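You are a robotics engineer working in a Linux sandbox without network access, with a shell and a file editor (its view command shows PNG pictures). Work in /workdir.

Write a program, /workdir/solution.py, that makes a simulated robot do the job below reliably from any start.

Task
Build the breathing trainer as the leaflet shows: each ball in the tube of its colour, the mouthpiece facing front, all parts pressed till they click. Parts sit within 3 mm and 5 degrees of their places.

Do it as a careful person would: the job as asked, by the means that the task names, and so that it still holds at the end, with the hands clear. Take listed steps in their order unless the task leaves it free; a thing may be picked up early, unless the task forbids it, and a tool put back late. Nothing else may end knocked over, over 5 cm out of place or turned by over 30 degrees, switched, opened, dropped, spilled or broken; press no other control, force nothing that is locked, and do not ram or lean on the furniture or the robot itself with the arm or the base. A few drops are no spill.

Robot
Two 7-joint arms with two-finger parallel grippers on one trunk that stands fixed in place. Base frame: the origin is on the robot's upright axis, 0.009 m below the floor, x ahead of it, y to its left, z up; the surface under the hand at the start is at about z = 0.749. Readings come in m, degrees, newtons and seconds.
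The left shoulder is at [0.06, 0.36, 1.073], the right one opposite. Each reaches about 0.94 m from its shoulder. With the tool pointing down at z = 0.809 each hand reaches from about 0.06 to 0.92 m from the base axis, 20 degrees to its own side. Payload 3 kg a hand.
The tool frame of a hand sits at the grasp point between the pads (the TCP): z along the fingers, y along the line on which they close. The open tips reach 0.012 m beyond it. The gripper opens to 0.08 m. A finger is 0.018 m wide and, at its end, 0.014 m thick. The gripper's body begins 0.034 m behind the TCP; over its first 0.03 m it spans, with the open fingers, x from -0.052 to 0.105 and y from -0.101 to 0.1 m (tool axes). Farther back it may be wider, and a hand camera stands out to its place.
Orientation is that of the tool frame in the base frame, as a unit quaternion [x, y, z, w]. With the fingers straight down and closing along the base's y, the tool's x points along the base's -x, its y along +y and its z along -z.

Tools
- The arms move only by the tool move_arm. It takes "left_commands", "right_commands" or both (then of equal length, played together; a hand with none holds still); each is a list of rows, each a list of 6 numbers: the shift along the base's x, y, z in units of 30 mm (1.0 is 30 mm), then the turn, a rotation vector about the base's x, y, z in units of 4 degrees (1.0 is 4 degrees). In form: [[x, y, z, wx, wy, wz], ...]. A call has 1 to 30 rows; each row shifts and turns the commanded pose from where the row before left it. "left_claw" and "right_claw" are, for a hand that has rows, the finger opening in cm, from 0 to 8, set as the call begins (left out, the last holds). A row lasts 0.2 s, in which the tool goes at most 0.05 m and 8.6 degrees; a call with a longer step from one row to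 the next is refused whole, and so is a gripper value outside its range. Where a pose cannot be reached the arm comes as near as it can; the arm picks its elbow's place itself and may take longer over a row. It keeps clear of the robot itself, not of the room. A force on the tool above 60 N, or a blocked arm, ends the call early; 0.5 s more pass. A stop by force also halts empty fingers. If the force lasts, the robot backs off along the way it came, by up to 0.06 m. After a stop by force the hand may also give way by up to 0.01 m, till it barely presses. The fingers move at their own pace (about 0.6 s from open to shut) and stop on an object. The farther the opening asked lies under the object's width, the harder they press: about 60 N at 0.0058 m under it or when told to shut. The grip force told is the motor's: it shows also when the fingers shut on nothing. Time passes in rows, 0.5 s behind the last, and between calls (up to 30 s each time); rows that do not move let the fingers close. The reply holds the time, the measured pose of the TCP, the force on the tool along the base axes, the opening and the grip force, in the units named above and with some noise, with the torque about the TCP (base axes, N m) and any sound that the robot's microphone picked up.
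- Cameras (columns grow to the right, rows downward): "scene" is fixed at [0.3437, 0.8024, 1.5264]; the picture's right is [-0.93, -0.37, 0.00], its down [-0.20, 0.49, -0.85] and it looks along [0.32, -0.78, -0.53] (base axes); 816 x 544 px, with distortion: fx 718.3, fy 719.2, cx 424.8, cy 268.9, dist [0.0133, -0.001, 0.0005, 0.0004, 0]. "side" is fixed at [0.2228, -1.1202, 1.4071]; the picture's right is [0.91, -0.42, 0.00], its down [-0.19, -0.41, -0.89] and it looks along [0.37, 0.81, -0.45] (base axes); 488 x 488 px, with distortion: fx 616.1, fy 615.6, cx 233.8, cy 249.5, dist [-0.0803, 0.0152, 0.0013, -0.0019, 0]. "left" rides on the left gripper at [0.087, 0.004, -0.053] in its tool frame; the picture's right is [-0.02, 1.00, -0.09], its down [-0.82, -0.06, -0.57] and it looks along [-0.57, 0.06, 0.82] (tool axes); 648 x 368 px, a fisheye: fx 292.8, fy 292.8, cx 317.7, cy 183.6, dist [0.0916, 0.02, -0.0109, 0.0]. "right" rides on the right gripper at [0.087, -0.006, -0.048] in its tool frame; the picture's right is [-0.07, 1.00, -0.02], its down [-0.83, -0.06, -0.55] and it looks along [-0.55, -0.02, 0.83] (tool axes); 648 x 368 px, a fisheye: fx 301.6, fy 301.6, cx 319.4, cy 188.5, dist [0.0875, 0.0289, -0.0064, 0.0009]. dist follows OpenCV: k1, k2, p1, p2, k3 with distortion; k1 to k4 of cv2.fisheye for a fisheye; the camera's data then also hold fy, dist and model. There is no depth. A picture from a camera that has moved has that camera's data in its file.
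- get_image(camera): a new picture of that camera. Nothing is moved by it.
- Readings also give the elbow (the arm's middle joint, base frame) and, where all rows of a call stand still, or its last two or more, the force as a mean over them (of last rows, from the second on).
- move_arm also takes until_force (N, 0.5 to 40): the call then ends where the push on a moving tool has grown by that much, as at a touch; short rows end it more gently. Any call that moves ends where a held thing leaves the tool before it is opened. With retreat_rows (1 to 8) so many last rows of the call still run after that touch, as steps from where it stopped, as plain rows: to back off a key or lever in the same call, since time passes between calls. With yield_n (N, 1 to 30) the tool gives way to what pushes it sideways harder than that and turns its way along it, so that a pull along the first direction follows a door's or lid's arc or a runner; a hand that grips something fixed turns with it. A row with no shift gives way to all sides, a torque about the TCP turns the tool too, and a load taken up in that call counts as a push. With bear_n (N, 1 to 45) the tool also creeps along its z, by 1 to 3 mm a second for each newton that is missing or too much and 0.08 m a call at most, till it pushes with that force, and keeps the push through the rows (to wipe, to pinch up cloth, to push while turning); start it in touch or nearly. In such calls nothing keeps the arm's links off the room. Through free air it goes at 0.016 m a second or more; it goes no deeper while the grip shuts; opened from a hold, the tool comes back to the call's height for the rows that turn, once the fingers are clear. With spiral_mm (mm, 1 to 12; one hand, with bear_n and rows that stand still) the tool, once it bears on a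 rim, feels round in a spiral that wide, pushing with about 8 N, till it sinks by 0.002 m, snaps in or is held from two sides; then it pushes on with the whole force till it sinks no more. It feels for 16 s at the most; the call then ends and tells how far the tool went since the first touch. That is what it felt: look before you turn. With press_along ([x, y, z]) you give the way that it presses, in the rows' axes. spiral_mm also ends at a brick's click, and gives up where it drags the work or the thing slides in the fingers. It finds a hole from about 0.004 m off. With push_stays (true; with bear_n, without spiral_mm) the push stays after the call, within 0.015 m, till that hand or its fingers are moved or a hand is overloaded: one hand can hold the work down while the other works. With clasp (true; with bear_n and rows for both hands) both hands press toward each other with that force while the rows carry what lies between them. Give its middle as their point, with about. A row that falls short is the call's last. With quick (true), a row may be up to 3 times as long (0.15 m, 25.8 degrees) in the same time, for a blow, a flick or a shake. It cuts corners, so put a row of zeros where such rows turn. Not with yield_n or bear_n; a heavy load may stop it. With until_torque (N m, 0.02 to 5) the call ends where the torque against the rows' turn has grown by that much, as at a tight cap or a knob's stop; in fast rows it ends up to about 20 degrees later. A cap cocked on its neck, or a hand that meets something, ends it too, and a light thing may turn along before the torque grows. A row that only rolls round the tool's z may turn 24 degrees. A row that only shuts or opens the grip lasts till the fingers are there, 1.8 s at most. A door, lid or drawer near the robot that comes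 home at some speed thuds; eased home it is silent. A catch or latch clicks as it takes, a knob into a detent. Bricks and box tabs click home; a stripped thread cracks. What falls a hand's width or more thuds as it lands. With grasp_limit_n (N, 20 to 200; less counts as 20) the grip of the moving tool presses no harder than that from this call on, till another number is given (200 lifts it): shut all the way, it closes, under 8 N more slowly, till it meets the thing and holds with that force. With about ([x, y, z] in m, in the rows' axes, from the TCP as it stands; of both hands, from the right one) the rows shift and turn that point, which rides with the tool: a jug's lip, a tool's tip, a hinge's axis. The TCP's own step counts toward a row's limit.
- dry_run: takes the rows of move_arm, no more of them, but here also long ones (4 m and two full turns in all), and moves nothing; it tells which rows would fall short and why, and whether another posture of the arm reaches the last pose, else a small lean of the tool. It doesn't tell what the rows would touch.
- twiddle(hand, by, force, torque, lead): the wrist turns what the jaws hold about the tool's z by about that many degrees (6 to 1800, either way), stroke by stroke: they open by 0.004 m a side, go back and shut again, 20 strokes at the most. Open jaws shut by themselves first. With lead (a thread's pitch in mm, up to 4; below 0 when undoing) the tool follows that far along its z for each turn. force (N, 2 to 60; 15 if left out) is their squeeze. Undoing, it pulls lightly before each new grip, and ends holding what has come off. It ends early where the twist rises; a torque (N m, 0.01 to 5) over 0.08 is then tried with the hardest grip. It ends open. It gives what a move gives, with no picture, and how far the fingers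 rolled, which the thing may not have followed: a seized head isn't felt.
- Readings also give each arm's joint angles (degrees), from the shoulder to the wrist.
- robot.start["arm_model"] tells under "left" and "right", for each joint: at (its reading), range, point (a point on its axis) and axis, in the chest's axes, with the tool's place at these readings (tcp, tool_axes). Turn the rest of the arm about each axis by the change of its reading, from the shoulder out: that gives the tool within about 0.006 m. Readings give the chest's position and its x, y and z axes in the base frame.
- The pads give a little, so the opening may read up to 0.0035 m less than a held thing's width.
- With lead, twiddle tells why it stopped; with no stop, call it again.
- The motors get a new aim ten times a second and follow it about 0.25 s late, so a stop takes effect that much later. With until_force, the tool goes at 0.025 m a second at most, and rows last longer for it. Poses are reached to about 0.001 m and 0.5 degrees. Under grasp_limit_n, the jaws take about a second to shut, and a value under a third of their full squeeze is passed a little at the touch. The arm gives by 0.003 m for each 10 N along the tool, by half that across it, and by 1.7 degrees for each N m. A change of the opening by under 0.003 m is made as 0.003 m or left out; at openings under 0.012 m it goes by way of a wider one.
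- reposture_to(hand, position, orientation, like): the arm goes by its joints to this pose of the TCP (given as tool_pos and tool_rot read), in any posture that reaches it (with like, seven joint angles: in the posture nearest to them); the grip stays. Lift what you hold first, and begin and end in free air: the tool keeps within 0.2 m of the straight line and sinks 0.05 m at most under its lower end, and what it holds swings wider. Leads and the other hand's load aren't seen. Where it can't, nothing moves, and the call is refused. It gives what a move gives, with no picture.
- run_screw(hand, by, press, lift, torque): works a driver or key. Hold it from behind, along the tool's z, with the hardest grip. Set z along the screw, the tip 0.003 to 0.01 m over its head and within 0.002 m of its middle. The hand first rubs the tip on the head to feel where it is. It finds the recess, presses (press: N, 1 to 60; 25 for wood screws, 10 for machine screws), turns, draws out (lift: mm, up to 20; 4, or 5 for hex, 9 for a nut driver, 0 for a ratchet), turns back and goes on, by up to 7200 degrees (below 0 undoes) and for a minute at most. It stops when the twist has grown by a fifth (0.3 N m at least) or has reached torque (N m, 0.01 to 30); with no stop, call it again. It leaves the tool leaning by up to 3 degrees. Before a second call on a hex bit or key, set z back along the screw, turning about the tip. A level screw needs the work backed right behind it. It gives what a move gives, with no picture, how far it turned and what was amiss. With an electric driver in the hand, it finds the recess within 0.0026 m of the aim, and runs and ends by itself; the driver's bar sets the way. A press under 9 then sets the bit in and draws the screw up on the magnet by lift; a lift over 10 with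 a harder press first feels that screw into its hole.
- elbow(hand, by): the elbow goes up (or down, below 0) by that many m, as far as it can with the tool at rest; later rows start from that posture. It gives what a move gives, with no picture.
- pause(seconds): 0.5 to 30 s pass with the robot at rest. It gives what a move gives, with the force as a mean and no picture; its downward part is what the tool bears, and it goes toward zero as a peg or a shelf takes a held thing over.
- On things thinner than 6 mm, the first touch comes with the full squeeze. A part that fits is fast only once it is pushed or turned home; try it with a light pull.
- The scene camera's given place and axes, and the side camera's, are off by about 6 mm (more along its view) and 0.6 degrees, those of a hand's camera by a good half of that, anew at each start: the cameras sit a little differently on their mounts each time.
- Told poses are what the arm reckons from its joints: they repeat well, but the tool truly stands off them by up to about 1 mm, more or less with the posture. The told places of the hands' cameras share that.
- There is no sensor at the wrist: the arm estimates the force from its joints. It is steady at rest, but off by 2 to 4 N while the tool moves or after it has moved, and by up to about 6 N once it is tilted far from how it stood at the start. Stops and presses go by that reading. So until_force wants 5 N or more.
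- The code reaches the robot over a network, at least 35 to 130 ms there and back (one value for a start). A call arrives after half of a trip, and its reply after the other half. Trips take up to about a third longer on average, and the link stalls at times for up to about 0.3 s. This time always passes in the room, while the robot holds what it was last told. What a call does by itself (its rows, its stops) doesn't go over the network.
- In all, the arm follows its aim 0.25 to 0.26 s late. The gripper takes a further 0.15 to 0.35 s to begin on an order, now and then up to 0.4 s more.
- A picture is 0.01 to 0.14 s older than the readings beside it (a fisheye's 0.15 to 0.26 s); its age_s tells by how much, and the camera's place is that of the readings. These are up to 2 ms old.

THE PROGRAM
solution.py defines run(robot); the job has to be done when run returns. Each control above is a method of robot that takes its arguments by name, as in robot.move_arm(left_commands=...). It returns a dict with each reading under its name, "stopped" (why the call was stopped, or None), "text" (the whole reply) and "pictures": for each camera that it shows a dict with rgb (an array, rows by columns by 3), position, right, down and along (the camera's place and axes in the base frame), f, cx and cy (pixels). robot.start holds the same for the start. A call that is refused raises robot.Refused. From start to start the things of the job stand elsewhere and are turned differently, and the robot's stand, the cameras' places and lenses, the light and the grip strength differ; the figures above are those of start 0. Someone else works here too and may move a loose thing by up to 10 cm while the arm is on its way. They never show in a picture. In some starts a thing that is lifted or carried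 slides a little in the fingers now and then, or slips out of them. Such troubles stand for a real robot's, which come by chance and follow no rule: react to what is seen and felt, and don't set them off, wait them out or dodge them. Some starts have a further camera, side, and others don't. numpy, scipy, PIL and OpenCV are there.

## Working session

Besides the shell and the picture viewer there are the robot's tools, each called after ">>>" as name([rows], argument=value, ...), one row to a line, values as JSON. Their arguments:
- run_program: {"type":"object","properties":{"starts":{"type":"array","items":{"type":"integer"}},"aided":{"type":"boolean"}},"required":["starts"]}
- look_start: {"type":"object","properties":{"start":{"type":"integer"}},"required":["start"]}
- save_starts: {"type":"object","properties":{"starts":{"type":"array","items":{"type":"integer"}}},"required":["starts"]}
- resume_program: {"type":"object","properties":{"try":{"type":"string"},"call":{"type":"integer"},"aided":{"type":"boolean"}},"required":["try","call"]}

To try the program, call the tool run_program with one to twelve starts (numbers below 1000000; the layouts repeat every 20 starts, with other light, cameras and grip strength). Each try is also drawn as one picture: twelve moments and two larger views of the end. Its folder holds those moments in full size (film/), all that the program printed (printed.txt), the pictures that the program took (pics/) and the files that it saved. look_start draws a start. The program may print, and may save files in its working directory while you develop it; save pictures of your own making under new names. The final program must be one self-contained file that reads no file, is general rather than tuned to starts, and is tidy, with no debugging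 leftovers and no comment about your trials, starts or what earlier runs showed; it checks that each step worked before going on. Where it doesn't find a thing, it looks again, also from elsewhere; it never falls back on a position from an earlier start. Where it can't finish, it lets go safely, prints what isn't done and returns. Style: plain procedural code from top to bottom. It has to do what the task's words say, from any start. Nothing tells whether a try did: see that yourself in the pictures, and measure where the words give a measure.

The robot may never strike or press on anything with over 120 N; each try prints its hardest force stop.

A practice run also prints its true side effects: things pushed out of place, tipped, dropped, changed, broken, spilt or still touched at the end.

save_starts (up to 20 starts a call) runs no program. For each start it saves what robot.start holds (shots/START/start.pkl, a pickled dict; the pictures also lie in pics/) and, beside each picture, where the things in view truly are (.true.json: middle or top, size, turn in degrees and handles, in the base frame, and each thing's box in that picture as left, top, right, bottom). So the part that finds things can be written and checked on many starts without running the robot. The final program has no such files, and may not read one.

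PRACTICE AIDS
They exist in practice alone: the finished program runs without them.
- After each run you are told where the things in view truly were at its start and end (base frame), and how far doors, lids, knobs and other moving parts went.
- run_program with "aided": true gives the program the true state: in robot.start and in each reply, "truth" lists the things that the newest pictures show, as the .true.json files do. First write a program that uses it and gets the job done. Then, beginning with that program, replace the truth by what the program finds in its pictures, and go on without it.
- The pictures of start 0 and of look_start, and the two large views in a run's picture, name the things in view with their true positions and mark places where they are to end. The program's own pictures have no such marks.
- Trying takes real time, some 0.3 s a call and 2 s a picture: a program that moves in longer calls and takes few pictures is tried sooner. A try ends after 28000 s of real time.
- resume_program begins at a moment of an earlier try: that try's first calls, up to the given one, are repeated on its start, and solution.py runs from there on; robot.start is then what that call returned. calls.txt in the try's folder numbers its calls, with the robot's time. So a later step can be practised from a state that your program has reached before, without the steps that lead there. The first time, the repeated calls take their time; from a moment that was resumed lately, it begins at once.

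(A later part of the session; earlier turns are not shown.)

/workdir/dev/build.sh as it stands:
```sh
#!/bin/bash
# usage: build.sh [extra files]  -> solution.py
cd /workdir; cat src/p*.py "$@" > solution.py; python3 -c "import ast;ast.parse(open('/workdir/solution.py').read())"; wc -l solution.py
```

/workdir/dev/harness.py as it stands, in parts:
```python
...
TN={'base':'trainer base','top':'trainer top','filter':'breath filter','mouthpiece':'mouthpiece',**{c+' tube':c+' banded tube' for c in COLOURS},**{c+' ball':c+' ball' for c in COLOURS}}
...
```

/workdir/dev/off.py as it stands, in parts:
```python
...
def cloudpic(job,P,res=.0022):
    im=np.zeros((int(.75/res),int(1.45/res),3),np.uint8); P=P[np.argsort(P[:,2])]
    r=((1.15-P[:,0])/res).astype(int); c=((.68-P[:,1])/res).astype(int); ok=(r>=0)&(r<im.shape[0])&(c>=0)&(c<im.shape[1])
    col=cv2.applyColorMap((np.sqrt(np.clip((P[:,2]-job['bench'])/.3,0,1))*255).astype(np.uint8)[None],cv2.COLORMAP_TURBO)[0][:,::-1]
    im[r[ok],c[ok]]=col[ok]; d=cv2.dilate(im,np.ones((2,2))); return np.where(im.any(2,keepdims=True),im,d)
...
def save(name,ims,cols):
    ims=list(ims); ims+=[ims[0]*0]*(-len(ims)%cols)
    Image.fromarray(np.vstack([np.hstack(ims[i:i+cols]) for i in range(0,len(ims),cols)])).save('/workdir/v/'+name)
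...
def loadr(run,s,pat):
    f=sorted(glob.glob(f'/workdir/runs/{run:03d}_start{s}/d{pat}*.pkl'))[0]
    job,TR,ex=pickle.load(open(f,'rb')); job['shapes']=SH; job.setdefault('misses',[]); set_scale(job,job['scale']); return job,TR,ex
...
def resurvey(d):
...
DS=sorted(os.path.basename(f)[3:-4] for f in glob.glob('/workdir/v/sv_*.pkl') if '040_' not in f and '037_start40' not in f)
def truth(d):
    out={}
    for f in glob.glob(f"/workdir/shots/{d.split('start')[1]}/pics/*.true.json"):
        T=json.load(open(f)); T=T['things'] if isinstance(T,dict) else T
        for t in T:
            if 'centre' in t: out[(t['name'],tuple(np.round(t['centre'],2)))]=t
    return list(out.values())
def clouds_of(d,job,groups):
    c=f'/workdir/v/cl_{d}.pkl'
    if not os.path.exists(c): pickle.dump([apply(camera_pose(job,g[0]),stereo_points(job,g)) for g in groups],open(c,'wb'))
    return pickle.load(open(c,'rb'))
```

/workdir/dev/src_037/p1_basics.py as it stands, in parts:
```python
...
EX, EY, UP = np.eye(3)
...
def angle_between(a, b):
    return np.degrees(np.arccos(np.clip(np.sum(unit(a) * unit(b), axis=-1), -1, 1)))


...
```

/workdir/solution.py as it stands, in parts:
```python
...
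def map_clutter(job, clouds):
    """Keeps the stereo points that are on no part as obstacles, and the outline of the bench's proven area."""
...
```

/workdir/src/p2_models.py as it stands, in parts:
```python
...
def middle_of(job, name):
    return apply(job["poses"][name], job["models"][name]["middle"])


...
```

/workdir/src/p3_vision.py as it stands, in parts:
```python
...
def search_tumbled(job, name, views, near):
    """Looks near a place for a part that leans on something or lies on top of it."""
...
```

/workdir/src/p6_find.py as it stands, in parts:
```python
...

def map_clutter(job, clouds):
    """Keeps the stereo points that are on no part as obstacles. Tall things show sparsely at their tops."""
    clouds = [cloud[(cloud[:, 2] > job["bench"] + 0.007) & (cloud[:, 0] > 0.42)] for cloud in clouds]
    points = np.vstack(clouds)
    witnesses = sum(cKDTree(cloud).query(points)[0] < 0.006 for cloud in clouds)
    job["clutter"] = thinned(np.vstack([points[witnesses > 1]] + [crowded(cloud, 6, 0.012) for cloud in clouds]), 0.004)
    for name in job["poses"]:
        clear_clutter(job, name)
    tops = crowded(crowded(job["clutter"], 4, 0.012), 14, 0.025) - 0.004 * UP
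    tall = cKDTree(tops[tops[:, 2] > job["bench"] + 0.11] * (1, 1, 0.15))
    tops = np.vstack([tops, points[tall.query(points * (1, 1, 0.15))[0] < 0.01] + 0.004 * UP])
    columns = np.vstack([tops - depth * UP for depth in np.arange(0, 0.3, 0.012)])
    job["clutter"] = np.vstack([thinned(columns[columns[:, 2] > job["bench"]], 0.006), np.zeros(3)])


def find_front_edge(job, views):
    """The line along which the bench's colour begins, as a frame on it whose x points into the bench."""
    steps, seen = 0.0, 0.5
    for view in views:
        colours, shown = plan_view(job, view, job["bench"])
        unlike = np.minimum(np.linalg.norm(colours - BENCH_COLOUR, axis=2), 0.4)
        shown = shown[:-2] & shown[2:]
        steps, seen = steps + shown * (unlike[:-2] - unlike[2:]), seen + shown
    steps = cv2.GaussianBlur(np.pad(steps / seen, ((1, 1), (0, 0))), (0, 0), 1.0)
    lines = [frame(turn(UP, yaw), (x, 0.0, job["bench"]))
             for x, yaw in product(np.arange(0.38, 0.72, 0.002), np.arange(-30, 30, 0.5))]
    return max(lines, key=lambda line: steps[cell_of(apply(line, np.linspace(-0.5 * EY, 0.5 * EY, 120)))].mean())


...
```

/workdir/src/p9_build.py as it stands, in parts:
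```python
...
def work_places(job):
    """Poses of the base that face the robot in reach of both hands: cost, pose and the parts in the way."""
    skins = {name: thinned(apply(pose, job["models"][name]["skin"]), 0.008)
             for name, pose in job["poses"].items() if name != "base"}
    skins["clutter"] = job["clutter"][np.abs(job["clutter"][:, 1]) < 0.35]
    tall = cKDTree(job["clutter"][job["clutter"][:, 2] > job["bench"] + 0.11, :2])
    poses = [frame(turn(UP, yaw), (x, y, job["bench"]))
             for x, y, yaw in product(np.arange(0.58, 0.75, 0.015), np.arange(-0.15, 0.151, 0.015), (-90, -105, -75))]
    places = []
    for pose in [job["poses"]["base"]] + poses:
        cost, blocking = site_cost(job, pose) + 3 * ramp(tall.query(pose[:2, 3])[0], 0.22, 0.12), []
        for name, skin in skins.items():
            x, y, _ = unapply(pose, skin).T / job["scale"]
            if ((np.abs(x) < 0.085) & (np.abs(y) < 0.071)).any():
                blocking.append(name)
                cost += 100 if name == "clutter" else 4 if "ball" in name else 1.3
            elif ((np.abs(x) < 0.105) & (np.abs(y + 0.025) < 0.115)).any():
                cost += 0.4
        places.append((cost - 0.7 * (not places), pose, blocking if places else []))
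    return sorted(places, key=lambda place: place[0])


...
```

```bash
cd /workdir && cat src/p3_vision.py; cat dev/harness.py
```

```text
# ---------------------------------------------------------------- pictures

BENCH_COLOUR = np.array([0.68, 0.63, 0.56])
CELL = 0.004
GRID = np.stack(np.meshgrid(np.arange(0.36, 1.06, CELL), np.arange(-0.76, 0.68, CELL), indexing="ij"), -1)


def make_view(job, camera, picture):
    """A picture with its camera's told pose, and where the hands were."""
    u, _, vt = np.linalg.svd(np.array([picture["right"], picture["down"], picture["along"]]).T)
    grain = cv2.Sobel(cv2.GaussianBlur(picture["rgb"].astype(np.float32), (0, 0), 0.6), -1, 1, 0) / 8
    return dict(picture, camera=camera, told=frame(u @ vt, picture["position"]),
                noise=max(0.5, np.percentile(np.linalg.norm(grain, axis=2), 40)),
                hands={hand: (tool_pose(job, hand), opening(job, hand)) for hand in HANDS})


def camera_pose(job, view):
    return view["told"] @ job["mounts"].get(view["camera"], np.eye(4))


def to_pixels(view, local):
    x, y, z = np.moveaxis(local, -1, 0)
    k = [float(value) for value in view["dist"]]
    if view["model"] == "fisheye":
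        radius = np.sqrt(x * x + y * y) + 1e-9
        angle = np.arctan2(radius, z)
        square = np.minimum(angle * angle, 1.7)
        stretch = angle * (1 + square * (k[0] + square * (k[1] + square * (k[2] + square * k[3])))) / radius
        u, v = x * stretch, y * stretch
    else:
        x, y = x / np.maximum(z, 0.01), y / np.maximum(z, 0.01)
        square = np.minimum(x * x + y * y, 1.0)
        stretch = 1 + square * (k[0] + square * (k[1] + square * k[4]))
        u = x * stretch + 2 * k[2] * x * y + k[3] * (square + 2 * x * x)
        v = y * stretch + 2 * k[3] * x * y + k[2] * (square + 2 * y * y)
    return np.stack([view["f"] * u + view["cx"], view["fy"] * v + view["cy"]], -1)


def project(job, view, points):
    return to_pixels(view, unapply(camera_pose(job, view), points))


def in_picture(view, pixels, border=2):
    height, width = view["rgb"].shape[:2]
    return ((pixels > border) & (pixels < np.array([width, height]) - 1 - border)).all(-1)


def colours_at(job, view, pixels):
    """Balanced colours at a two-dimensional array of pixels."""
    found = cv2.remap(view["rgb"], pixels.astype(np.float32), None, cv2.INTER_CUBIC)
    return found * job["gains"][view["camera"]]


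def paint_match(colours, paint):
    """From 0 to 1, how well a two-dimensional array of colours fits a paint (or one paint a row)."""
    hue, saturation, value = np.moveaxis(cv2.cvtColor(colours.astype(np.float32), cv2.COLOR_RGB2HSV), -1, 0)
    middle, tolerance, rise0, rise1, fall0, fall1 = np.moveaxis(PAINT_TABLE[paint], -1, 0)[..., None]
    return (ramp(np.abs(wrap(hue - middle)), 1.7 * tolerance, tolerance) * ramp(value, 0.04, 0.1)
            * ramp(saturation, rise0, rise1) * ramp(saturation, fall1, fall0))


def grid_at(height):
    return np.dstack([GRID, np.full(GRID.shape[:2], height)])


def cell_of(points):
    index = np.round((points[..., :2] - GRID[0, 0]) / CELL).astype(int)
    return tuple(np.moveaxis(np.clip(index, 0, np.array(GRID.shape[:2]) - 1), -1, 0))


def balance_colours(job, views):
    """Sets each camera's gains so that the bench has the same colour in all of them."""
    points = grid_at(job["bench"])[(np.abs(GRID - [0.72, -0.05]) < [0.14, 0.35]).all(-1)]
    for camera in {view["camera"] for view in views}:
        seen = []
        for view in views:
            if view["camera"] == camera:
                pixels = project(job, view, points)
                column, row = pixels[in_picture(view, pixels)].astype(int).T
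                seen.append(view["rgb"][row, column] + 1.0)
        seen = np.vstack(seen)
        level = np.median(seen.mean(1))
        usable = seen[seen.max(1) <= max(248, np.percentile(seen.max(1), 50))]
        tint = usable / usable.mean(1, keepdims=True)
        usual = np.median(tint[np.ptp(tint, axis=1) < 0.45], 0)
        job["gains"][camera] = (BENCH_COLOUR / (level * usual)).astype(np.float32)


def behind(planes, eye, points, margin):
    """Which points a convex body, grown by a margin, hides from an eye."""
    height, slope = planes[:, :3] @ eye + planes[:, 3] - margin, (points - eye) @ planes[:, :3].T
    cut = -height / np.where(np.abs(slope) < 1e-12, 1e-12, slope)
    return np.where(slope < 0, cut, 0).max(1, initial=0) < np.where(slope >= 0, cut, 1).min(1, initial=1)


def behind_hands(job, view, points):
    eye, hidden = camera_pose(job, view)[:3, 3], np.zeros(len(points), bool)
    for hand, (tool, width) in view["hands"].items():
        start = unapply(tool, eye)
        way = unapply(tool, points) - start + 1e-12
        low, high = hand_boxes(job, hand, width)
        for k in range(FINGER_BOXES if hand == view["camera"] else len(low)):
            a, b = (low[k] - 0.001 - start) / way, (high[k] + 0.001 - start) / way
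            hidden |= np.minimum(a, b).max(1, initial=0) < np.maximum(a, b).min(1, initial=1)
    return hidden


def behind_parts(job, view, points, but):
    eye, hidden = camera_pose(job, view)[:3, 3], np.zeros(len(points), bool)
    rays = unit(points - eye)
    for name, pose in job["poses"].items():
        if name != but and not (but == "base" and name in job["fitted"]):
            model = job["models"][name]
            near = np.linalg.norm(np.cross(rays, middle_of(job, name) - eye), axis=1) < model["radius"] + 0.002
            for planes in model["opaque"] if near.any() else []:
                hidden[near] |= behind(planes, unapply(pose, eye), unapply(pose, points[near]), 0.0005)
    return hidden


# ---------------------------------------------------------------- fitting outlines

def outline(job, view, name, pose):
    """A part's visible strokes, about one to three pixels: their indices, points and weights."""
    model = job["models"][name]
    eye = unapply(pose, camera_pose(job, view)[:3, 3])
    front1, front2 = (np.sum((eye - model["at"]) * model[key], 1) > 0 for key in ("face1", "face2"))
    index = np.nonzero((front1 != front2) | (front1 & (model["kind"] != SMOOTH)))[0]
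    sight = model["at"][index] - eye
    length = view["f"] * np.linalg.norm(np.cross(model["step"][index], sight), axis=1) / np.sum(sight ** 2, 1)
    index = index[np.diff(np.floor(np.cumsum(np.minimum(length / 2.5, 1.0))), prepend=0) > 0]
    index = index[in_picture(view, project(job, view, apply(pose, model["at"][index])), 4)]
    for planes in model["screens"]:
        index = index[~behind(planes, eye, model["at"][index], -0.00025)]
    points = apply(pose, model["at"][index])
    shown = ~(behind_hands(job, view, points) | behind_parts(job, view, points, name))
    return index[shown], points[shown], (front1 & front2 & (model["kind"] == CREASE))[index[shown]]


def find_edges(job, view, name, pose, reach):
    """Looks across each stroke of an outline for edges: their offsets (in pixels, or 0.6 mm if that is more)
    and how likely each is."""
    model, eye = job["models"][name], camera_pose(job, view)[:3, 3]
    index, points, inner = outline(job, view, name, pose)
    if len(index) < 6:
        return None
    along = unit(model["step"][index] @ pose[:3, :3].T)
    across = unit(np.cross(along, points - eye))
    across *= np.where(np.sum(across * (model["outward"][index] @ pose[:3, :3].T), 1) < 0, -1, 1)[:, None]
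    pixels, ahead, aside = project(job, view, np.array([points, points + 1e-4 * along, points + 1e-4 * across]))
    tangent = unit(ahead - pixels)
    normal = tangent[:, ::-1] * [1, -1]
    gain = np.sum(normal * (aside - pixels), 1) / 1e-4
    stride = np.maximum(1.0, 0.0006 * np.abs(gain))[:, None]
    normal, tangent = normal * np.sign(gain)[:, None] * stride, tangent * stride

    steps = np.arange(-reach - 2, reach + 2.1, 0.5)
    lines = pixels[:, None] + steps[:, None] * normal[:, None]
    profile = sum(colours_at(job, view, lines + k * tangent[:, None]) for k in (-1, 0, 1)) / 3
    slope = ndimage.gaussian_filter1d(profile / job["gains"][view["camera"]], 1.2, axis=1, order=1)
    slope = 2 * np.linalg.norm(slope, axis=2)
    before, here, after = slope[:, 3:-5], slope[:, 4:-4], slope[:, 5:-3]
    offsets = steps[4:-4] + np.clip(0.25 * (before - after) / np.minimum(before - 2 * here + after, -1e-6), -0.3, 0.3)
    strength = ((here > before) & (here >= after)) * ramp(here / view["noise"], 2.0, 6.0)
    strength *= ramp(here / (ndimage.maximum_filter1d(slope, 11, axis=1)[:, 4:-4] + 1e-6), 0.15, 0.6)

    paint = model["paint"][index]
    match = paint_match(profile, paint)
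    inside, outside = match[:, 1:-7], match[:, 7:-1]
    coloured = np.where(inner[:, None], 0.4 * inside * outside, np.maximum(inside - outside, 0.25 * inside)) + 0.02
    plain = 0.15 + 0.35 * np.maximum(inside, ramp(inside - outside, 0.0, 0.5))
    likely = strength * np.where((paint >= PAINT["white"])[:, None], plain, coloured)
    return {"points": points, "pull": across * np.abs(gain)[:, None] / stride, "offsets": offsets,
            "likely": likely, "paint": paint, "view": view}


def edges_in(job, views, name, pose, reach):
    return list(filter(None, (find_edges(job, view, name, pose, reach) for view in views)))


def strokes_shown(job, name, pose, views):
    return sum(len(outline(job, view, name, pose)[0]) for view in views)


def agreement(job, name, pose, views):
    """From 0 to 1, how much of an outline lies on fitting edges; each paint counts about alike."""
    found = edges_in(job, views, name, pose, 3)
    if not found:
        return 0.0
    likely, offsets, paint = (np.concatenate([edges[key] for edges in found]) for key in ("likely", "offsets", "paint"))
    hits = (ramp(likely, 0.02, 0.25) * ramp(np.abs(offsets), 1.8, 0.6)).max(1)
    weight = np.bincount(paint)[paint] ** -0.5
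    return float(np.sum(hits * weight) / (np.sum(weight) + 0.5))


def small_motion(x):
    return frame(turn(x[3:], 1.0), x[:3])


def motion_columns(edges, about):
    """Pixels that each stroke moves per unit of shift and turn in a frame's axes."""
    lever = np.radians(np.cross(edges["points"] - about[:3, 3], edges["pull"]))
    return np.hstack([edges["pull"] @ about[:3, :3], lever @ about[:3, :3]])


def solve_edges(found, columns, spread, so_far, reach):
    """The change that brings strokes onto their likeliest edges, held back by the prior's spread."""
    offsets, likely = (np.vstack([edges[key] for edges in found]) for key in ("offsets", "likely"))
    best = np.argsort(-likely, axis=1)[:, :4]
    offsets, likely = np.take_along_axis(offsets, best, 1), np.take_along_axis(likely, best, 1)
    change = np.zeros(len(spread))
    for blur in np.geomspace(0.6 * reach, max(0.5, 0.15 * reach), 8):
        belief = likely * np.exp(-0.5 * ((offsets - (columns @ change)[:, None]) / blur) ** 2)
        belief /= belief.sum(1, keepdims=True) + 0.15
        normal = columns.T @ (columns * belief.sum(1)[:, None]) + np.diag(spread ** -2.0)
        change = np.linalg.solve(normal, columns.T @ (belief * offsets).sum(1) - so_far / spread ** 2)
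    return change


def fit(job, name, guess, views, about, spread, reaches=(7, 4, 2)):
    """Refines a pose. spread: how far it may shift and turn in the frame about. Gives pose and agreement."""
    pose, total = guess, np.zeros(6)
    for reach in reaches:
        found = edges_in(job, views, name, pose, reach)
        if not found:
            return guess, 0.0
        columns = np.vstack([motion_columns(edges, about) for edges in found])
        total += solve_edges(found, columns, np.array(spread, float), total, reach)
        pose = about @ small_motion(total) @ np.linalg.inv(about) @ guess
    return pose, agreement(job, name, pose, views)


def fit_on_bench(job, name, guess, views, reaches=(7, 4, 2)):
    model = job["models"][name]
    rocks = model["type"] in ("mouthpiece", "filter") and abs(guess[2, 2]) < 0.97
    rise = 0.01 if model["type"] == "ball" else 0.002 if rocks else 0.0005
    tilt = 20.0 if rocks else 0.05
    spin = 0.01 if model["round"] and abs(guess[2, 2]) > 0.97 else 20.0
    about = frame(position=apply(guess, model["middle"]))
    return fit(job, name, guess, views, about, (0.02, 0.02, rise, tilt, tilt, spin), reaches)


def calibrate(job, views, reaches, rise):
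    """Fits the base, the kit's scale and the hand cameras' seats together. rise: the doubt in the bench's height."""
    seat = [0.002] * 3 + [0.2] * 3
    spread = np.array([0.02, 0.02, rise, 0.02, 0.02, 10.0, 0.05] + seat + seat)
    total = np.zeros(len(spread))
    for reach in reaches:
        pose = job["poses"]["base"]
        found = edges_in(job, views, "base", pose, reach)
        columns = np.vstack([np.hstack(
            [motion_columns(edges, pose), np.sum(edges["pull"] * (edges["points"] - pose[:3, 3]), 1)[:, None]]
            + [-motion_columns(edges, camera_pose(job, edges["view"])) * (edges["view"]["camera"] == hand)
               for hand in HANDS]) for edges in found])
        change = solve_edges(found, columns, spread, total, reach)
        total += change
        job["poses"]["base"] = pose @ small_motion(change[:6] * [1, 1, 1, 0, 0, 1])
        set_scale(job, job["scale"] * (1 + change[6]))
        for hand, part in zip(HANDS, (change[7:13], change[13:])):
            job["mounts"][hand] = job["mounts"][hand] @ small_motion(part)
    job["bench"] = job["poses"]["base"][2, 3]


# ---------------------------------------------------------------- searching for parts

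def paint_score(job, name, poses, views):
    """For each pose, how well the pictures show the part's paints where it would have them."""
    scores = []
    for points, normals, paint in job["models"][name]["patches"]:
        placed = points @ poses[:, :3, :3].transpose(0, 2, 1) + poses[:, None, :3, 3]
        facing = normals @ poses[:, :3, :3].transpose(0, 2, 1)
        good, seen = np.full(len(poses), 0.3), 1.0
        for view in views:
            pixels = project(job, view, placed)
            toward = np.sum(facing * unit(camera_pose(job, view)[:3, 3] - placed), -1)
            shown = in_picture(view, pixels) & (toward > 0.15)
            good = good + np.sum(shown * paint_match(colours_at(job, view, pixels), PAINT[paint]), 1)
            seen = seen + shown.sum(1)
        scores.append(good / seen)
    return np.mean(scores, 0)


def plan_view(job, view, height):
    """A picture laid on a level plane, and which cells of it the camera saw."""
    points = grid_at(height)
    pixels = project(job, view, points)
    coarse = points[::3, ::3]
    hidden = behind_hands(job, view, coarse.reshape(-1, 3)).reshape(coarse.shape[:2])
    hidden = np.kron(hidden, np.ones((3, 3), bool))[:GRID.shape[0], :GRID.shape[1]]
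    return colours_at(job, view, pixels), in_picture(view, pixels) & ~hidden


def paint_spots(job, views, paint, height, radius):
    """The places at a height where most pictures show a blot of a paint, each with its strength."""
    total, seen = 0.0, 0.5
    for view in views:
        colours, shown = plan_view(job, view, height)
        match = paint_match(colours, PAINT[paint]) * (colours.min(2) ** 2 if paint == "white" else 1)
        total, seen = total + shown * match, seen + shown
    share = total / seen
    blot = cv2.GaussianBlur(share, (0, 0), 0.7 * radius / CELL) - cv2.GaussianBlur(share, (0, 0), 1.4 * radius / CELL)
    peaks = (blot == ndimage.maximum_filter(blot, int(2 * radius / CELL) + 1)) & (blot > max(0.003, 0.08 * blot.max()))
    return best_first(zip(blot[peaks], grid_at(height)[peaks]))[:40]


def beacon_spots(job, name, views, height, near):
    """Blots that may be a part's: near a place if one is given, in reach, and not on another part."""
    paint, _, radius = job["models"][name]["beacon"]
    found = [(strength, spot) for strength, spot in paint_spots(job, views, paint, height, radius)
             if (near is None or np.linalg.norm((spot - near)[:2]) < 0.2) and reach_to(job, spot) < 0.95
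             and (name == "base" or all(gap_to(job, other, spot) > 0 for other in job["poses"] if other != name))]
    return found[:10 if paint == "white" else 5]


def base_spots(job, views, places):
    """Spots round some places where the base's paints fit best; what stands on the base shifts its blot."""
    steps, found = np.arange(-0.105, 0.106, 0.015), []
    shifts = np.array(list(product(steps, steps, [0.0])))
    for place in places:
        close, floor = best_views(job, views, place, 3), np.append(place[:2], job["bench"])
        scores = np.max([paint_score(job, "base", shifted([frame(turn(UP, yaw), floor)] * len(shifts), shifts), close)
                         for yaw in range(0, 360, 15)], 0)
        found += zip(scores, place + shifts)
    return best_first(found)[:3]


def best_views(job, views, point, count):
    """Near pictures of a point from unlike directions."""
    points = point[None]
    views = [view for view in views
             if in_picture(view, project(job, view, point), 15) and not behind_hands(job, view, points)[0]]
    sights = [camera_pose(job, view)[:3, 3] - point for view in views]
    costs, chosen = np.array([np.linalg.norm(sight) / view["f"] for sight, view in zip(sights, views)]), []
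    for _ in range(min(count, len(views))):
        k = costs.argmin()
        chosen.append(views[k])
        costs *= 1 + 0.6 * ramp(angle_between(np.array(sights), sights[k]), 35, 5)
        costs[k] = np.inf
    return chosen


def guesses_at(job, name, rest, spot, views):
    """The likeliest few poses of a part that rests in one way with its beacon near a spot."""
    model = job["models"][name]
    _, beacon, radius = model["beacon"]
    views = best_views(job, views, spot, 4)
    if not views:
        return []
    yaws = [0] if model["round"] and abs(rest[2]) > 0.97 else range(0, 360, 10)
    steps = np.linspace(-1, 1, 3 if radius < 0.022 and len(yaws) > 1 else 5) * min(0.3 * radius, 0.009)
    jitter = np.array([(x, y, 0) for x in steps for y in steps])
    poses = []
    for yaw in yaws:
        rotation = turn(UP, yaw) @ swing(rest, UP)
        poses.append(shifted([frame(rotation, spot - rotation @ beacon)] * len(jitter), jitter))
    scores = paint_score(job, name, np.vstack(poses), views).reshape(len(yaws), -1)
    best = scores.max(1)
    peaks = np.nonzero(best == ndimage.maximum_filter1d(best, 5, mode="wrap"))[0]
    return [(best[k], poses[k][scores[k].argmax()], views) for k in peaks[np.argsort(-best[peaks])[:3]]]


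def rated(job, name, guess, views, tumbled=False):
    """A guess fitted to the pictures, and its merit: how well outline and paints agree with them."""
    model = job["models"][name]
    reaches = (14, 9, 6, 4, 2) if tumbled or model["type"] in ("base", "top") else (7, 4, 2)
    if tumbled:
        spread = (0.02, 0.02, 0.02, 20.0, 20.0, 0.01 if model["round"] else 20.0)
        pose, agreed = fit(job, name, guess, views, guess @ frame(position=model["middle"]), spread, reaches)
    else:
        pose, agreed = fit_on_bench(job, name, guess, views, reaches)
    beside = [shifted(pose, 0.02 * way) for way in (0, EX, -EX, EY, -EY)]
    painted = paint_score(job, name, np.array(beside), views)
    if model["type"] == "ball":
        agreed *= ramp(painted[1:].mean(), 0.7, 0.25)  # not part of a larger thing of its colour
    return agreed * (0.5 + 0.5 * ramp(painted[0], 0.15, 0.45)) - 0.04 * tumbled, pose


def search(job, name, views, near=None):
    """Looks for a part that stands or lies on the bench. Gives merits and poses, the likeliest first."""
    model, guesses, spots = job["models"][name], {}, {}
    for rest in model["rests"]:
        height = apply(resting(job, name, swing(rest, UP), (0, 0)), model["beacon"][1])[2] + 0.005 * ("ball" in name)
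        level = round((height - job["bench"]) / 0.02)
        if level not in spots:
            spots[level] = beacon_spots(job, name, views, height, near)
        if name == "base":
            spots[level] += base_spots(job, views, [spot for _, spot in spots[level][:2]] + [near] * (near is not None))
        for rank, (_, spot) in enumerate(spots[level]):
            found = guesses_at(job, name, rest, np.append(spot[:2], height), views)
            guesses.setdefault((rest[2] > 0.97, rank == 0), []).extend(found)
    return best_first(rated(job, name, pose, close) for alike in guesses.values() for _, pose, close in best_first(alike)[:9])


def supported(job, name, pose):
    """Whether a part in a pose is above the bench and touches it or something on it."""
    skin = apply(pose, job["models"][name]["skin"])
    height = skin[:, 2].min() - job["bench"]
    return height > -0.008 and min(height, cKDTree(obstacles(job, name)).query(skin)[0].min()) < 0.012


def search_tumbled(job, name, views, near):
    """Looks near a place for a part that leans on something or lies on top of it."""
    model = job["models"][name]
    spots = best_first(spot for lift in (0.012, 0.022, 0.034, 0.048, 0.065, 0.085, 0.1, 0.115, 0.135)
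                       for spot in beacon_spots(job, name, views, job["bench"] + lift, near))[:5]
    turns = ([0], range(12, 180, 12)) if model["round"] else (range(0, 360, 45), range(15, 180, 25))
    leans = [] if "ball" in name else [turn(UP, yaw) @ turn(EY, tilt) @ UP for yaw, tilt in product(*turns)]
    found = []
    for rests, count in ((model["rests"][:1], 5), (model["rests"][1:], 8), (leans, 22)):
        guesses = [guess for _, spot in spots for rest in rests for guess in guesses_at(job, name, rest, spot, views)]
        found += [rated(job, name, pose, close, True) for _, pose, close in best_first(guesses)[:count]]
    return best_first((merit, pose) for merit, pose in found if supported(job, name, pose))


# ======== DEV HARNESS
import pickle,time,traceback
np.set_printoptions(legacy='1.25')
TN={'base':'trainer base','top':'trainer top','filter':'breath filter','mouthpiece':'mouthpiece',**{c+' tube':c+' banded tube' for c in COLOURS},**{c+' ball':c+' ball' for c in COLOURS}}
_S=dict(n=0,TR={},job=None,depth=0,k=0); _F=open('trace.txt','w')
def _log(*a): _F.write(f"{_S['n']:4d} "+' '*_S['depth']+' '.join(str(x) for x in a)+'\n'); _F.flush()
def _mm(v): return '('+' '.join(f'{1000*x:.1f}' for x in v)+')'
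def _err(job,name):
    t=_S['TR'].get(TN[name])
    if not t or name not in job['poses']: return ''
    p=job['poses'][name]; s=f"err{_mm(middle_of(job,name)-t['centre'])}"
    if 'ball' not in name: s+=f" tilt {angle_between(p[:3,2],UP):.0f}/{t['tilt']}"
    if not job['models'][name]['round']: s+=f" yaw {heading(p[:3,0]):.0f}/{t['yaw']:.0f}"
    return s+(f" age{_S['n']-t['n']}" if _S['n']-t['n']>3 else '')
def _dump(job,tag,*extra):
    pickle.dump(({k:v for k,v in job.items() if k not in('robot','shapes','models')},_S['TR'],extra),open(f"d{_S['n']:04d}_{tag.replace(' ','_')}.pkl",'wb'))
_call=call
def call(job,control,**a):
    _S['job']=job; _S['n']+=1
    if _S['n']>2000 or _S['k']>10: _S['n']=_S['k']=0; raise GeneratorExit('abort')
    r=_call(job,control,**a)
    for t in r.get('truth',[]) if control=='get_image' else []: _S['TR'][t['name']]=dict(t,n=_S['n'])
    h='left' if 'left_commands' in a else 'right'
    if r.get('heard'): _log('heard',r['heard'],[round(force_on(job,h)[2]) for h in HANDS])
    if r.get('stopped'): _log('stopped',r['stopped'][11:80],_mm(tool_pose(job,h)[:3,3]))
    if control=='reposture_to' or 'spiral_mm' in a: _log('!!',control,'spiral' if 'spiral_mm' in a else '')
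    if control=='dry_run' and 'fall short' in r['text']: _log('dry',r['text'][:200].replace('\n',' '),joint_angles(job,h))
    return r
def _wrap(fn,before=None,after=None):
    f=globals()[fn]
    def g(job,*a,**k):
        t=time.process_time()
        if before: _log(fn,before(job,*a))
        _S['depth']+=1
        try: r=f(job,*a,**k)
        except Exception as e:
            if not hasattr(e,'seen'): e.seen=1; _S['k']+=1; _log('!! EXC in',fn,repr(e)[:200],[x.name for x in traceback.extract_tb(e.__traceback__)][1:6]); _dump(job,'exc')
            raise
        finally: _S['depth']-=1
        if after: _log(fn,'->',after(job,r,*a),f'[{time.process_time()-t:.0f}s]' if time.process_time()-t>4 else '')
        return r
    globals()[fn]=g
def _tool(T): return f'{_mm(T[:3,3])} lean {lean_of(T):.0f} yaw {yaw_of(T):.0f}'
for _f in('bring_base','free_hands'): _wrap(_f,lambda job:'')
_wrap('slide_trainer',lambda job,s:'!! '+str(len(s)))
_wrap('keep_off_edge',None,lambda job,r:round(edge_gap(job,job['poses']['base']),3))
for _f in('move_aside','make_room','drag','grip_in_place','stand_up','fit_part','hand_over','put_down'): _wrap(_f,lambda job,n,*a:n)
_wrap('pick')
_wrap('calibrate_on_base',None,lambda job,r,a:[round(agreement(job,'base',job['poses']['base'],[v]),2) for v in r])
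_wrap('survey',None,lambda job,r:(_dump(job,'survey'),f"scale {job['scale']:.3f}/{_S['TR'].get('trainer base',{'size':[0]})['size'][0]/.14:.3f} {job['order']} {_err(job,'base')} missing {[n for n in TN if n not in job['poses']]}")[1])
_wrap('feel_bench',lambda job:round(job['bench'],4),lambda job,r:f"{r} {job['bench']:.4f} {_S['TR'].get('trainer base',{}).get('foot_top_z')}")
_wrap('inspect',None,lambda job,r,n,l:(_dump(job,'inspect '+n,n,r),f"{n} {r[0]:.2f} at {_mm(r[1][:3,3])} tilt {angle_between(r[1][:3,2],UP):.0f} {_err(dict(job,poses={n:r[1]}),n)}")[1])
_wrap('plan_route',None,lambda job,r,n,g,m,*a:(_dump(job,'plan '+n,n,g,m),f"{n} "+(f"{r['cost']:.1f} {r['hand']} handover={bool(r['onward'])} at{_mm(r['grasp'][:3,3])} {_tool(job['poses'][n]@r['grasp'])}" if r else 'NONE'))[1])
_slid=slid_pose
def slid_pose(job,h,v):
    r=_slid(job,h,v); _S['slid']=r[0]; _dump(job,'hold '+job['held'][h]['name'],job['held'][h]['name'],h,v); return r
def _hold(job,r,h,v):
    n=job['held'][h]['name']; return f"{n} {agreement(job,n,job['poses'][n],v):.2f} w{opening(job,h)*1000:.1f} f{job['reading'][h+'_grasp_force']:.0f} {_err(job,n)} v{len(v)} slid {_S.pop('slid',0):.2f} {'ALARM' if r else ''}"
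_wrap('measure_hold',None,_hold)
_wrap('peek',None,lambda job,r,*a:len(r))
_wrap('check_base',None,lambda job,r,h,v:f"{agreement(job,'base',job['poses']['base'],v):.2f} n{sum(len(e['points']) for e in edges_in(job,v,'base',job['poses']['base'],2))} {_err(job,'base')}")
_wrap('search_tumbled',None,lambda job,r,n,*a:[round(x[0],2) for x in r[:2]])
_wrap('line_up',None,lambda job,r,h,*a:h+_tool(r))
_wrap('press',None,lambda job,r,h,l,lo,*a:f"limit {l:.0f} above lowest {1000*(tool_pose(job,h)[2,3]-lo):.1f} f {force_on(job,h)[2]:.0f}")
_wrap('insert',None,lambda job,r,*a:job['clicked'])
_wrap('press_home',None,lambda job,r,*a:job['clicked'])
_vt=view_trainer
def view_trainer(job,n):
    v=_S['v']=_vt(job,n); _dump(job,'seated '+n,n,v); return v
_wrap('seen_in_seat',None,lambda job,r,n:f"!! {n} NOT SEATED {_err(job,n)}" if r is None else f"{n} {agreement(job,n,r,_S['v']):.2f} off{_mm(unapply(job['poses'][n],r[:3,3]))} {angle_between(r[:3,2],UP):.0f} askew {wrap(heading(r[:3,0])-heading(job['poses']['base'][:3,0])):.1f} {_err(job,n)}")
_run=run
def run(robot):
    t=time.process_time()
    try: _run(robot)
    except GeneratorExit: print('ABORTED')
    job=_S['job']
    if 'truth' in robot.start:
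        call(job,'get_image',camera='scene'); b=_S['TR']['trainer base']; set_scale(job,b['size'][0]/.14)
        set_pose(job,'base',frame(turn(UP,b['yaw']),b['centre'][:2]+[b['foot_top_z'][0]]))
        _log('FINAL',*[n.replace(' ','')[:7]+_err(job,n)[3:] for n in job['fitted']])
    _log('cpu',round(time.process_time()-t))
```

```bash
cd /workdir && sed -n 1,72p src/p8_handle.py; cat dev/tr.sh dev/lint.py
```

```text
# ---------------------------------------------------------------- handling

HARDEST_PRESS = 53.0
EDGE_GAP = 0.035  # the trainer is kept at least this far from the bench's edge


def still_holds(job, hand):
    return hand in job["held"] and opening(job, hand) > 0.6 * job["held"][hand]["width"]


def grip(job, hand, name, width):
    """Shuts the fingers on a part and checks that they stop at its width."""
    set_fingers(job, hand, 0.0, grasp_limit_n=30 if "ball" in name else 200)
    call(job, "pause", seconds=0.5)
    if not -0.0055 < opening(job, hand) - width < 0.004:
        set_fingers(job, hand, max(width, opening(job, hand)) + PLAY)
        back_off(job, hand)
        raise Setback("the fingers did not get the %s" % name)


def take_hold(job, hand, name):
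    """Notes that a hand has a part; the fingers have centred it."""
    pose = np.linalg.inv(tool_pose(job, hand)) @ job["poses"][name]
    edges = apply(pose, job["models"][name]["at"])
    across = edges[(np.abs(edges[:, [0, 2]]) < 0.01).all(1), 1]
    pose[1, 3] -= (across.min(initial=0) + across.max(initial=0)) / 2
    job["clicked"] = False
    job["held"] = {hand: {"name": name, "pose": pose, "width": opening(job, hand), "lay": job["poses"][name]}}


def back_off(job, hand, distance=0.05):
    """Draws the fingers back along their length."""
    steer(job, hand, tool_pose(job, hand) @ frame(position=-distance * UP), pace=0.01)


def let_go(job, hand, play=0.007):
    job["held"].pop(hand, None)
    set_fingers(job, hand, opening(job, hand) + play)
    call(job, "pause", seconds=0.5)
    back_off(job, hand)


def slid_pose(job, hand, views):
    """The agreement and pose that a held part has at best if it slid or swivelled in the fingers.

    Strokes that a pose takes out of sight count as missed."""
    hold, tool, found = job["held"][hand], tool_pose(job, hand), []
    expected = strokes_shown(job, hold["name"], tool @ hold["pose"], views) + 1
    slides = np.array(list(product(np.arange(-8, 9), [0], np.arange(-8, 9)))) * 0.003
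    for tilt in range(-40, 41, 8):
        guesses = tool @ frame(turn(EY, tilt)) @ shifted([hold["pose"]] * len(slides), slides)
        scores = paint_score(job, hold["name"], guesses, views) - 3 * np.linalg.norm(slides, axis=1)
        for guess, freedom in product(guesses[np.argsort(-scores)[:2]], [2.0] if tilt else [2.0, 0.02]):
            spread = (0.001, 0.0001, 0.001, 0.02, freedom, 0.1 * freedom)
            pose, agreed = fit(job, hold["name"], guess, views, tool, spread, (9, 6, 4, 2))
            shown = min(1.0, strokes_shown(job, hold["name"], pose, views) / expected)
            found.append((agreed * shown - 0.015 * freedom, pose))
    return best_first(found)[0]


def measure_hold(job, hand, views):
    """Measures how a part sits in the fingers; one picture must be clear about a change. Tells of a likely slide."""
    if not still_holds(job, hand):
        raise Setback("a part left the fingers")
    hold, tool = job["held"][hand], tool_pose(job, hand)
    name, corners = hold["name"], job["models"][hold["name"]]["corners"]
    if "ball" in name:
        return False
    pose, agreed = fit(job, name, tool @ hold["pose"], views, tool, [0.0001] * 3 + [0.02] * 3, (3, 2))
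    rival, slid = slid_pose(job, hand, views)
#!/bin/bash
for d in $(ls -d /workdir/runs/$1_start* | sort -V); do echo "== ${d##*start} $(grep -c 'heard snap' $d/trace.txt) snaps, $(grep -c reposture $d/trace.txt) repost, $(grep FINAL $d/trace.txt | grep -o 'mouthpi.*')"; grep -E '!! [^r]|dry|NONE|passed its|held thing left' $d/trace.txt | grep -v "was stopped on its way" | sed -E 's/ +/ /g; s/the commanded pose.*\(/(/' | cut -c1-150; done
import ast,symtable,builtins,sys,glob
src=''.join(open(f).read() for f in sorted(glob.glob('/workdir/src/p*.py')))
t=symtable.symtable(src,'s','exec')
top={s.get_name() for s in t.get_symbols() if s.is_assigned() or s.is_imported() or s.is_namespace()}
used={s.get_name() for s in t.get_symbols() if s.is_referenced()}
def walk(t):
    for c in t.get_children():
        for s in c.get_symbols():
            if s.is_global() and s.is_referenced():
                used.add(s.get_name())
                if s.get_name() not in top and not hasattr(builtins,s.get_name()): print('UNDEF',s.get_name(),'in',c.get_name())
        walk(c)
walk(t)
for n in used-top-set(dir(builtins)): print('UNDEF top',n)
print('unused:',sorted(top-used-{'run'}))
tree=ast.parse(src)
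sig={f.name:f.args for f in tree.body if isinstance(f,ast.FunctionDef)}
names=[f.name for f in tree.body if isinstance(f,ast.FunctionDef)]
for n in set(names):
    if names.count(n)>1: print('DUP',n)
for n in ast.walk(tree):
    if isinstance(n,ast.Call) and isinstance(n.func,ast.Name) and n.func.id in sig:
        a=sig[n.func.id]
        if any(isinstance(x,ast.Starred) for x in n.args) or a.vararg: continue
        k=len(n.args)+sum(1 for w in n.keywords if w.arg in [x.arg for x in a.args])
        if not len(a.args)-len(a.defaults)<=k<=len(a.args): print('ARGS',n.func.id,n.lineno)
for f in tree.body:
    if isinstance(f,ast.FunctionDef):
        st={x.id for x in ast.walk(f) if isinstance(x,ast.Name) and isinstance(x.ctx,ast.Store)}|{a.arg for a in f.args.args}
        ld={x.id for x in ast.walk(f) if isinstance(x,ast.Name) and isinstance(x.ctx,ast.Load)}
        if st-ld-{'_'}: print('unused local',f.name,st-ld-{'_'})
        sh=st&set(sig)
        if sh: print('shadows',f.name,sh)
print('long lines',[i+1 for i,l in enumerate(src.split('\n')) if len(l)>125])
```

```bash
cd /workdir && cat > dev/t16.py <<'EOF'
exec(open('/workdir/dev/off.py').read())
job,TR,ex=loadr(40,49,'0394_inspect')
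n,r=ex; views=r[2]
print(n,r[0],len(views),job['fitted'])
aim=middle_of(job,n)
t=time.time()
for m,p in search_tumbled(job,n,views,aim)[:5]: print(round(m,2),p[:3,3],round(angle_between(p[:3,2],UP)))
print(time.time()-t)
EOF
python3 dev/t16.py; ls runs/040_start49/ | grep inspect_yellow_tube
```

```text
yellow tube 0.20062579589668664 4 []
0.45 [ 0.636 -0.034  0.771] 0
0.24 [ 0.634 -0.035  0.776] 4
0.16 [ 0.656 -0.039  0.767] 21
0.15 [ 0.687 -0.039  0.786] 46
0.15 [ 0.597 -0.021  0.887] 145
5.0391845703125
d0282_inspect_yellow_tube.pkl
d0394_inspect_yellow_tube.pkl
d0459_inspect_yellow_tube.pkl
d0499_inspect_yellow_tube.pkl
d0565_inspect_yellow_tube.pkl
d0632_inspect_yellow_tube.pkl
d0669_inspect_yellow_tube.pkl
d0713_inspect_yellow_tube.pkl
d0773_inspect_yellow_tube.pkl
d0859_inspect_yellow_tube.pkl
d0925_inspect_yellow_tube.pkl
d0962_inspect_yellow_tube.pkl
d1006_inspect_yellow_tube.pkl
d1046_inspect_yellow_tube.pkl
d1113_inspect_yellow_tube.pkl
d1202_inspect_yellow_tube.pkl
d1239_inspect_yellow_tube.pkl
d1303_inspect_yellow_tube.pkl
d1323_inspect_yellow_tube.pkl
d1390_inspect_yellow_tube.pkl
d1479_inspect_yellow_tube.pkl
d1516_inspect_yellow_tube.pkl
d1580_inspect_yellow_tube.pkl
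d1600_inspect_yellow_tube.pkl
d1666_inspect_yellow_tube.pkl
d1752_inspect_yellow_tube.pkl
d1789_inspect_yellow_tube.pkl
d1853_inspect_yellow_tube.pkl
d1873_inspect_yellow_tube.pkl
d1941_inspect_yellow_tube.pkl
```

```bash
cd /workdir && cat dev/ed.py && sed -i 's/np.arange(0.58, 0.75, 0.015)/np.arange(0.58, 0.72, 0.015)/' src/p9_build.py && python3 dev/lint.py; cat dev/t15.py; cat dev/post.py
```

```text
import glob
def rep(old,new):
    hits=[f for f in sorted(glob.glob('/workdir/src/p*.py'))+['/workdir/dev/harness.py'] if old in open(f).read()]
    assert len(hits)==1 and open(hits[0]).read().count(old)==1,(hits,old)
    s=open(hits[0]).read().replace(old,new); open(hits[0],'w').write(s)
def fn(name,new):
    import re
    for f in sorted(glob.glob('/workdir/src/p*.py')):
        s=open(f).read(); m=re.search(r'^def '+name+r'\(.*?(?=^\S|\Z)',s.replace('def '+name+'(','def '+name+'(',1),re.S|re.M) if False else re.search(r'^def '+name+r'\([^\n]*\n(?:(?: [^\n]*)?\n)*',s,re.M)
        if m:
            body=new.strip('\n'); end=m.end()==len(s)
            s=s[:m.start()]+(body+('\n' if end else '\n\n\n') if body else '')+s[m.end():]
            open(f,'w').write(s.rstrip('\n')+'\n'); return
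    raise KeyError(name)
unused: []
long lines [736, 1918]
exec(open('/workdir/dev/off.py').read())
ims=[]
for f in sorted(glob.glob('runs/02[5-8]_start*/d*_hold_mouthpiece.pkl')):
    job,TR,(n,h,v)=pickle.load(open(f,'rb')); job['shapes']=SH; set_scale(job,job['scale'])
    t=TR['mouthpiece']; tool=tool_pose(job,h); p=tool@job['held'][h]['pose']
    if p[2,2]<.95 or np.linalg.norm((seat_of(job,n)[0]-p)[:2,3])>.04: continue
    res=[]
    for yaw in (0,-8,8,-16,16):
        q,a=fit(job,n,p@frame(turn(UP,yaw)),v,p,(.0003,.0003,.0003,.3,.3,5),(9,6,4,2)); res.append((a,q))
    a,q=best_first(res)[0]
    print(f[5:25],h,len(v),f"{agreement(job,n,p,v):.2f} {a:.2f} before {wrap(heading(p[:3,0])-t['yaw']):.1f} after {wrap(heading(q[:3,0])-t['yaw']):.1f} lean {lean_of(tool):.0f} yaw {yaw_of(tool):.0f}")
    if '028' in f: ims.append(draw(job,v[0],n,q,txt=f[5:22]))
save('a.png',ims,5)
exec(open('/workdir/dev/off.py').read())
run=int(sys.argv[1])
for d in sorted(glob.glob(f'/workdir/runs/{run:03d}_*')):
    out=[];N=0
    for f in sorted(glob.glob(d+'/d*.pkl')):
        job,TR,ex=pickle.load(open(f,'rb')); k=os.path.basename(f)[1:-4]; N+=1
        for h in HANDS:
            q=joint_angles(job,h); m=inverse(job,h,tool_pose(job,h))[0][0]
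            e=forward(job['arms'][h],np.array([q,m]))[2][:,3]
            if np.linalg.norm(e[0]-e[1])>.1 or abs(q[0]-m[0])>60: out.append((abs(q[0]-m[0]),f"{k} {h} {q.round(0).astype(int)} vs {m.round(0).astype(int)} elbow {e[0].round(2)} {e[1].round(2)}"))
    print(d.split('start')[1],len(out),'/',N,*[o[1] for o in sorted(out)[-2:]],sep=' | ')
```

```bash
cd /workdir && dev/build.sh dev/harness.py && sed -n '736p;1918p' solution.py; cat > dev/t16.py <<'EOF'
exec(open('/workdir/dev/off.py').read())
d=[d for d in DS if d.endswith('start21')][0]
job,groups,close=resurvey(d)
map_clutter(job,clouds_of(d,job,groups))
for t in truth(d):
    if t['name'] in TN.values(): continue
    c=np.array(t['centre']); near=job['clutter'][np.linalg.norm(job['clutter'][:,:2]-c[:2],axis=1)<.04]
    print(t['name'],c,t['size'],t.get('foot_top_z'),near[:,2].max() if len(near) else None)
Image.fromarray(cloudpic(job,job['clutter'])).save('v/a.png')
EOF
python3 dev/t16.py
```

```text
2379 solution.py
    return best_first(rated(job, name, pose, close) for alike in guesses.values() for _, pose, close in best_first(alike)[:9])
    edge = 4 * edge_risk(job, apply(base, job["models"]["base"]["corners"])).max() + 10 * ramp(edge_gap(job, base), 0.06, 0.0)
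grooved post [0.66 0.53 0.84] [0.021, 0.015, 0.171] [0.754, 0.925] 0.9287564589653742
white dust cap [0.538 0.393 0.756] [0.046, 0.046, 0.016] [0.748, 0.764] 0.7627621766502672
blue dust cap [0.651 0.427 0.756] [0.046, 0.046, 0.016] [0.748, 0.764] 0.763805866654538
blue eye cup [0.594 0.54  0.768] [0.038, 0.038, 0.04] [0.748, 0.788] 0.786094440300626
grooved post [0.663 0.603 0.84 ] [0.021, 0.015, 0.171] [0.754, 0.925] 0.8394478398447607
picture plate [0.71  0.564 0.789] [0.115, 0.004, 0.057] [0.76, 0.818] 0.818979735282217
```

```bash
cd /workdir && cat > dev/t16.py <<'EOF'
exec(open('/workdir/dev/off.py').read())
import inspect as I
src=open('/workdir/src/p6_find.py').read()
a=src.index('def map_clutter'); b=src.index('def find_front_edge'); code=src[a:b]
for d in DS:
    job,groups,close=resurvey(d); cl=clouds_of(d,job,groups); out=[]
    for th in ('0.11','0.08'):
        exec(code.replace('job["bench"] + 0.11','job["bench"] + '+th))
        map_clutter(job,cl); e=[]
        for t in truth(d):
            if t['name']!='grooved post': continue
            c=np.array(t['centre']); near=job['clutter'][np.linalg.norm(job['clutter'][:,:2]-c[:2],axis=1)<.025]
            e.append(round(1000*(near[:,2].max(initial=0)-t['foot_top_z'][1])))
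        out.append((e,len(job['clutter'])))
    print(d,out)
EOF
python3 dev/t16.py
```

```text
028_start20 [([4, 6], 29747), ([4, 6], 31584)]
028_start23 [([9], 30856), ([9], 33088)]
028_start27 [([], 29282), ([], 31014)]
028_start28 [([], 35353), ([], 37403)]
028_start30 [([3, 6], 40691), ([3, 6], 42312)]
028_start31 [([6, 4], 43307), ([6, 4], 45821)]
028_start32 [([6, 7], 37503), ([6, 7], 39679)]
028_start34 [([6], 35045), ([6], 36827)]
028_start35 [([4, 6], 26696), ([4, 6], 28479)]
028_start36 [([], 20382), ([], 21478)]
034_start21 [([4, -86], 33699), ([4, -64], 35947)]
034_start22 [([], 26108), ([], 27475)]
034_start24 [([7], 27615), ([7], 29483)]
034_start25 [([5], 32562), ([5], 34427)]
034_start26 [([6, 8], 29478), ([6, 8], 31157)]
034_start29 [([], 21164), ([], 22598)]
034_start33 [([5], 28170), ([5], 30050)]
034_start37 [([4, 6], 43945), ([4, 6], 45921)]
034_start38 [([7], 33021), ([7], 34941)]
034_start39 [([3, -3], 42170), ([3, -3], 44516)]
037_start41 [([5, 5], 36530), ([5, 5], 38973)]
037_start42 [([], 28035), ([], 30326)]
037_start43 [([5, 0], 29285), ([5, 0], 31025)]
037_start44 [([1, -13], 30596), ([1, -13], 31962)]
037_start45 [([7], 25030), ([7], 26861)]
037_start46 [([7, 3], 35593), ([7, 3], 37278)]
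037_start47 [([5], 27978), ([5], 29576)]
037_start48 [([], 33360), ([], 34722)]
037_start49 [([3], 27105), ([3], 28849)]
039_start50 [([3], 16806), ([3], 17803)]
039_start51 [([6, 4], 22061), ([6, 4], 24174)]
039_start52 [([5, 4], 31200), ([5, 4], 32840)]
039_start53 [([], 15424), ([], 16922)]
039_start54 [([7], 40455), ([7], 42455)]
039_start55 [([2, 2], 33114), ([2, 2], 35073)]
039_start56 [([4], 20024), ([4], 22023)]
039_start57 [([-2], 36722), ([-2], 38234)]
039_start58 [([6, 5], 33075), ([6, 5], 34792)]
039_start59 [([7], 36243), ([7], 38794)]
```

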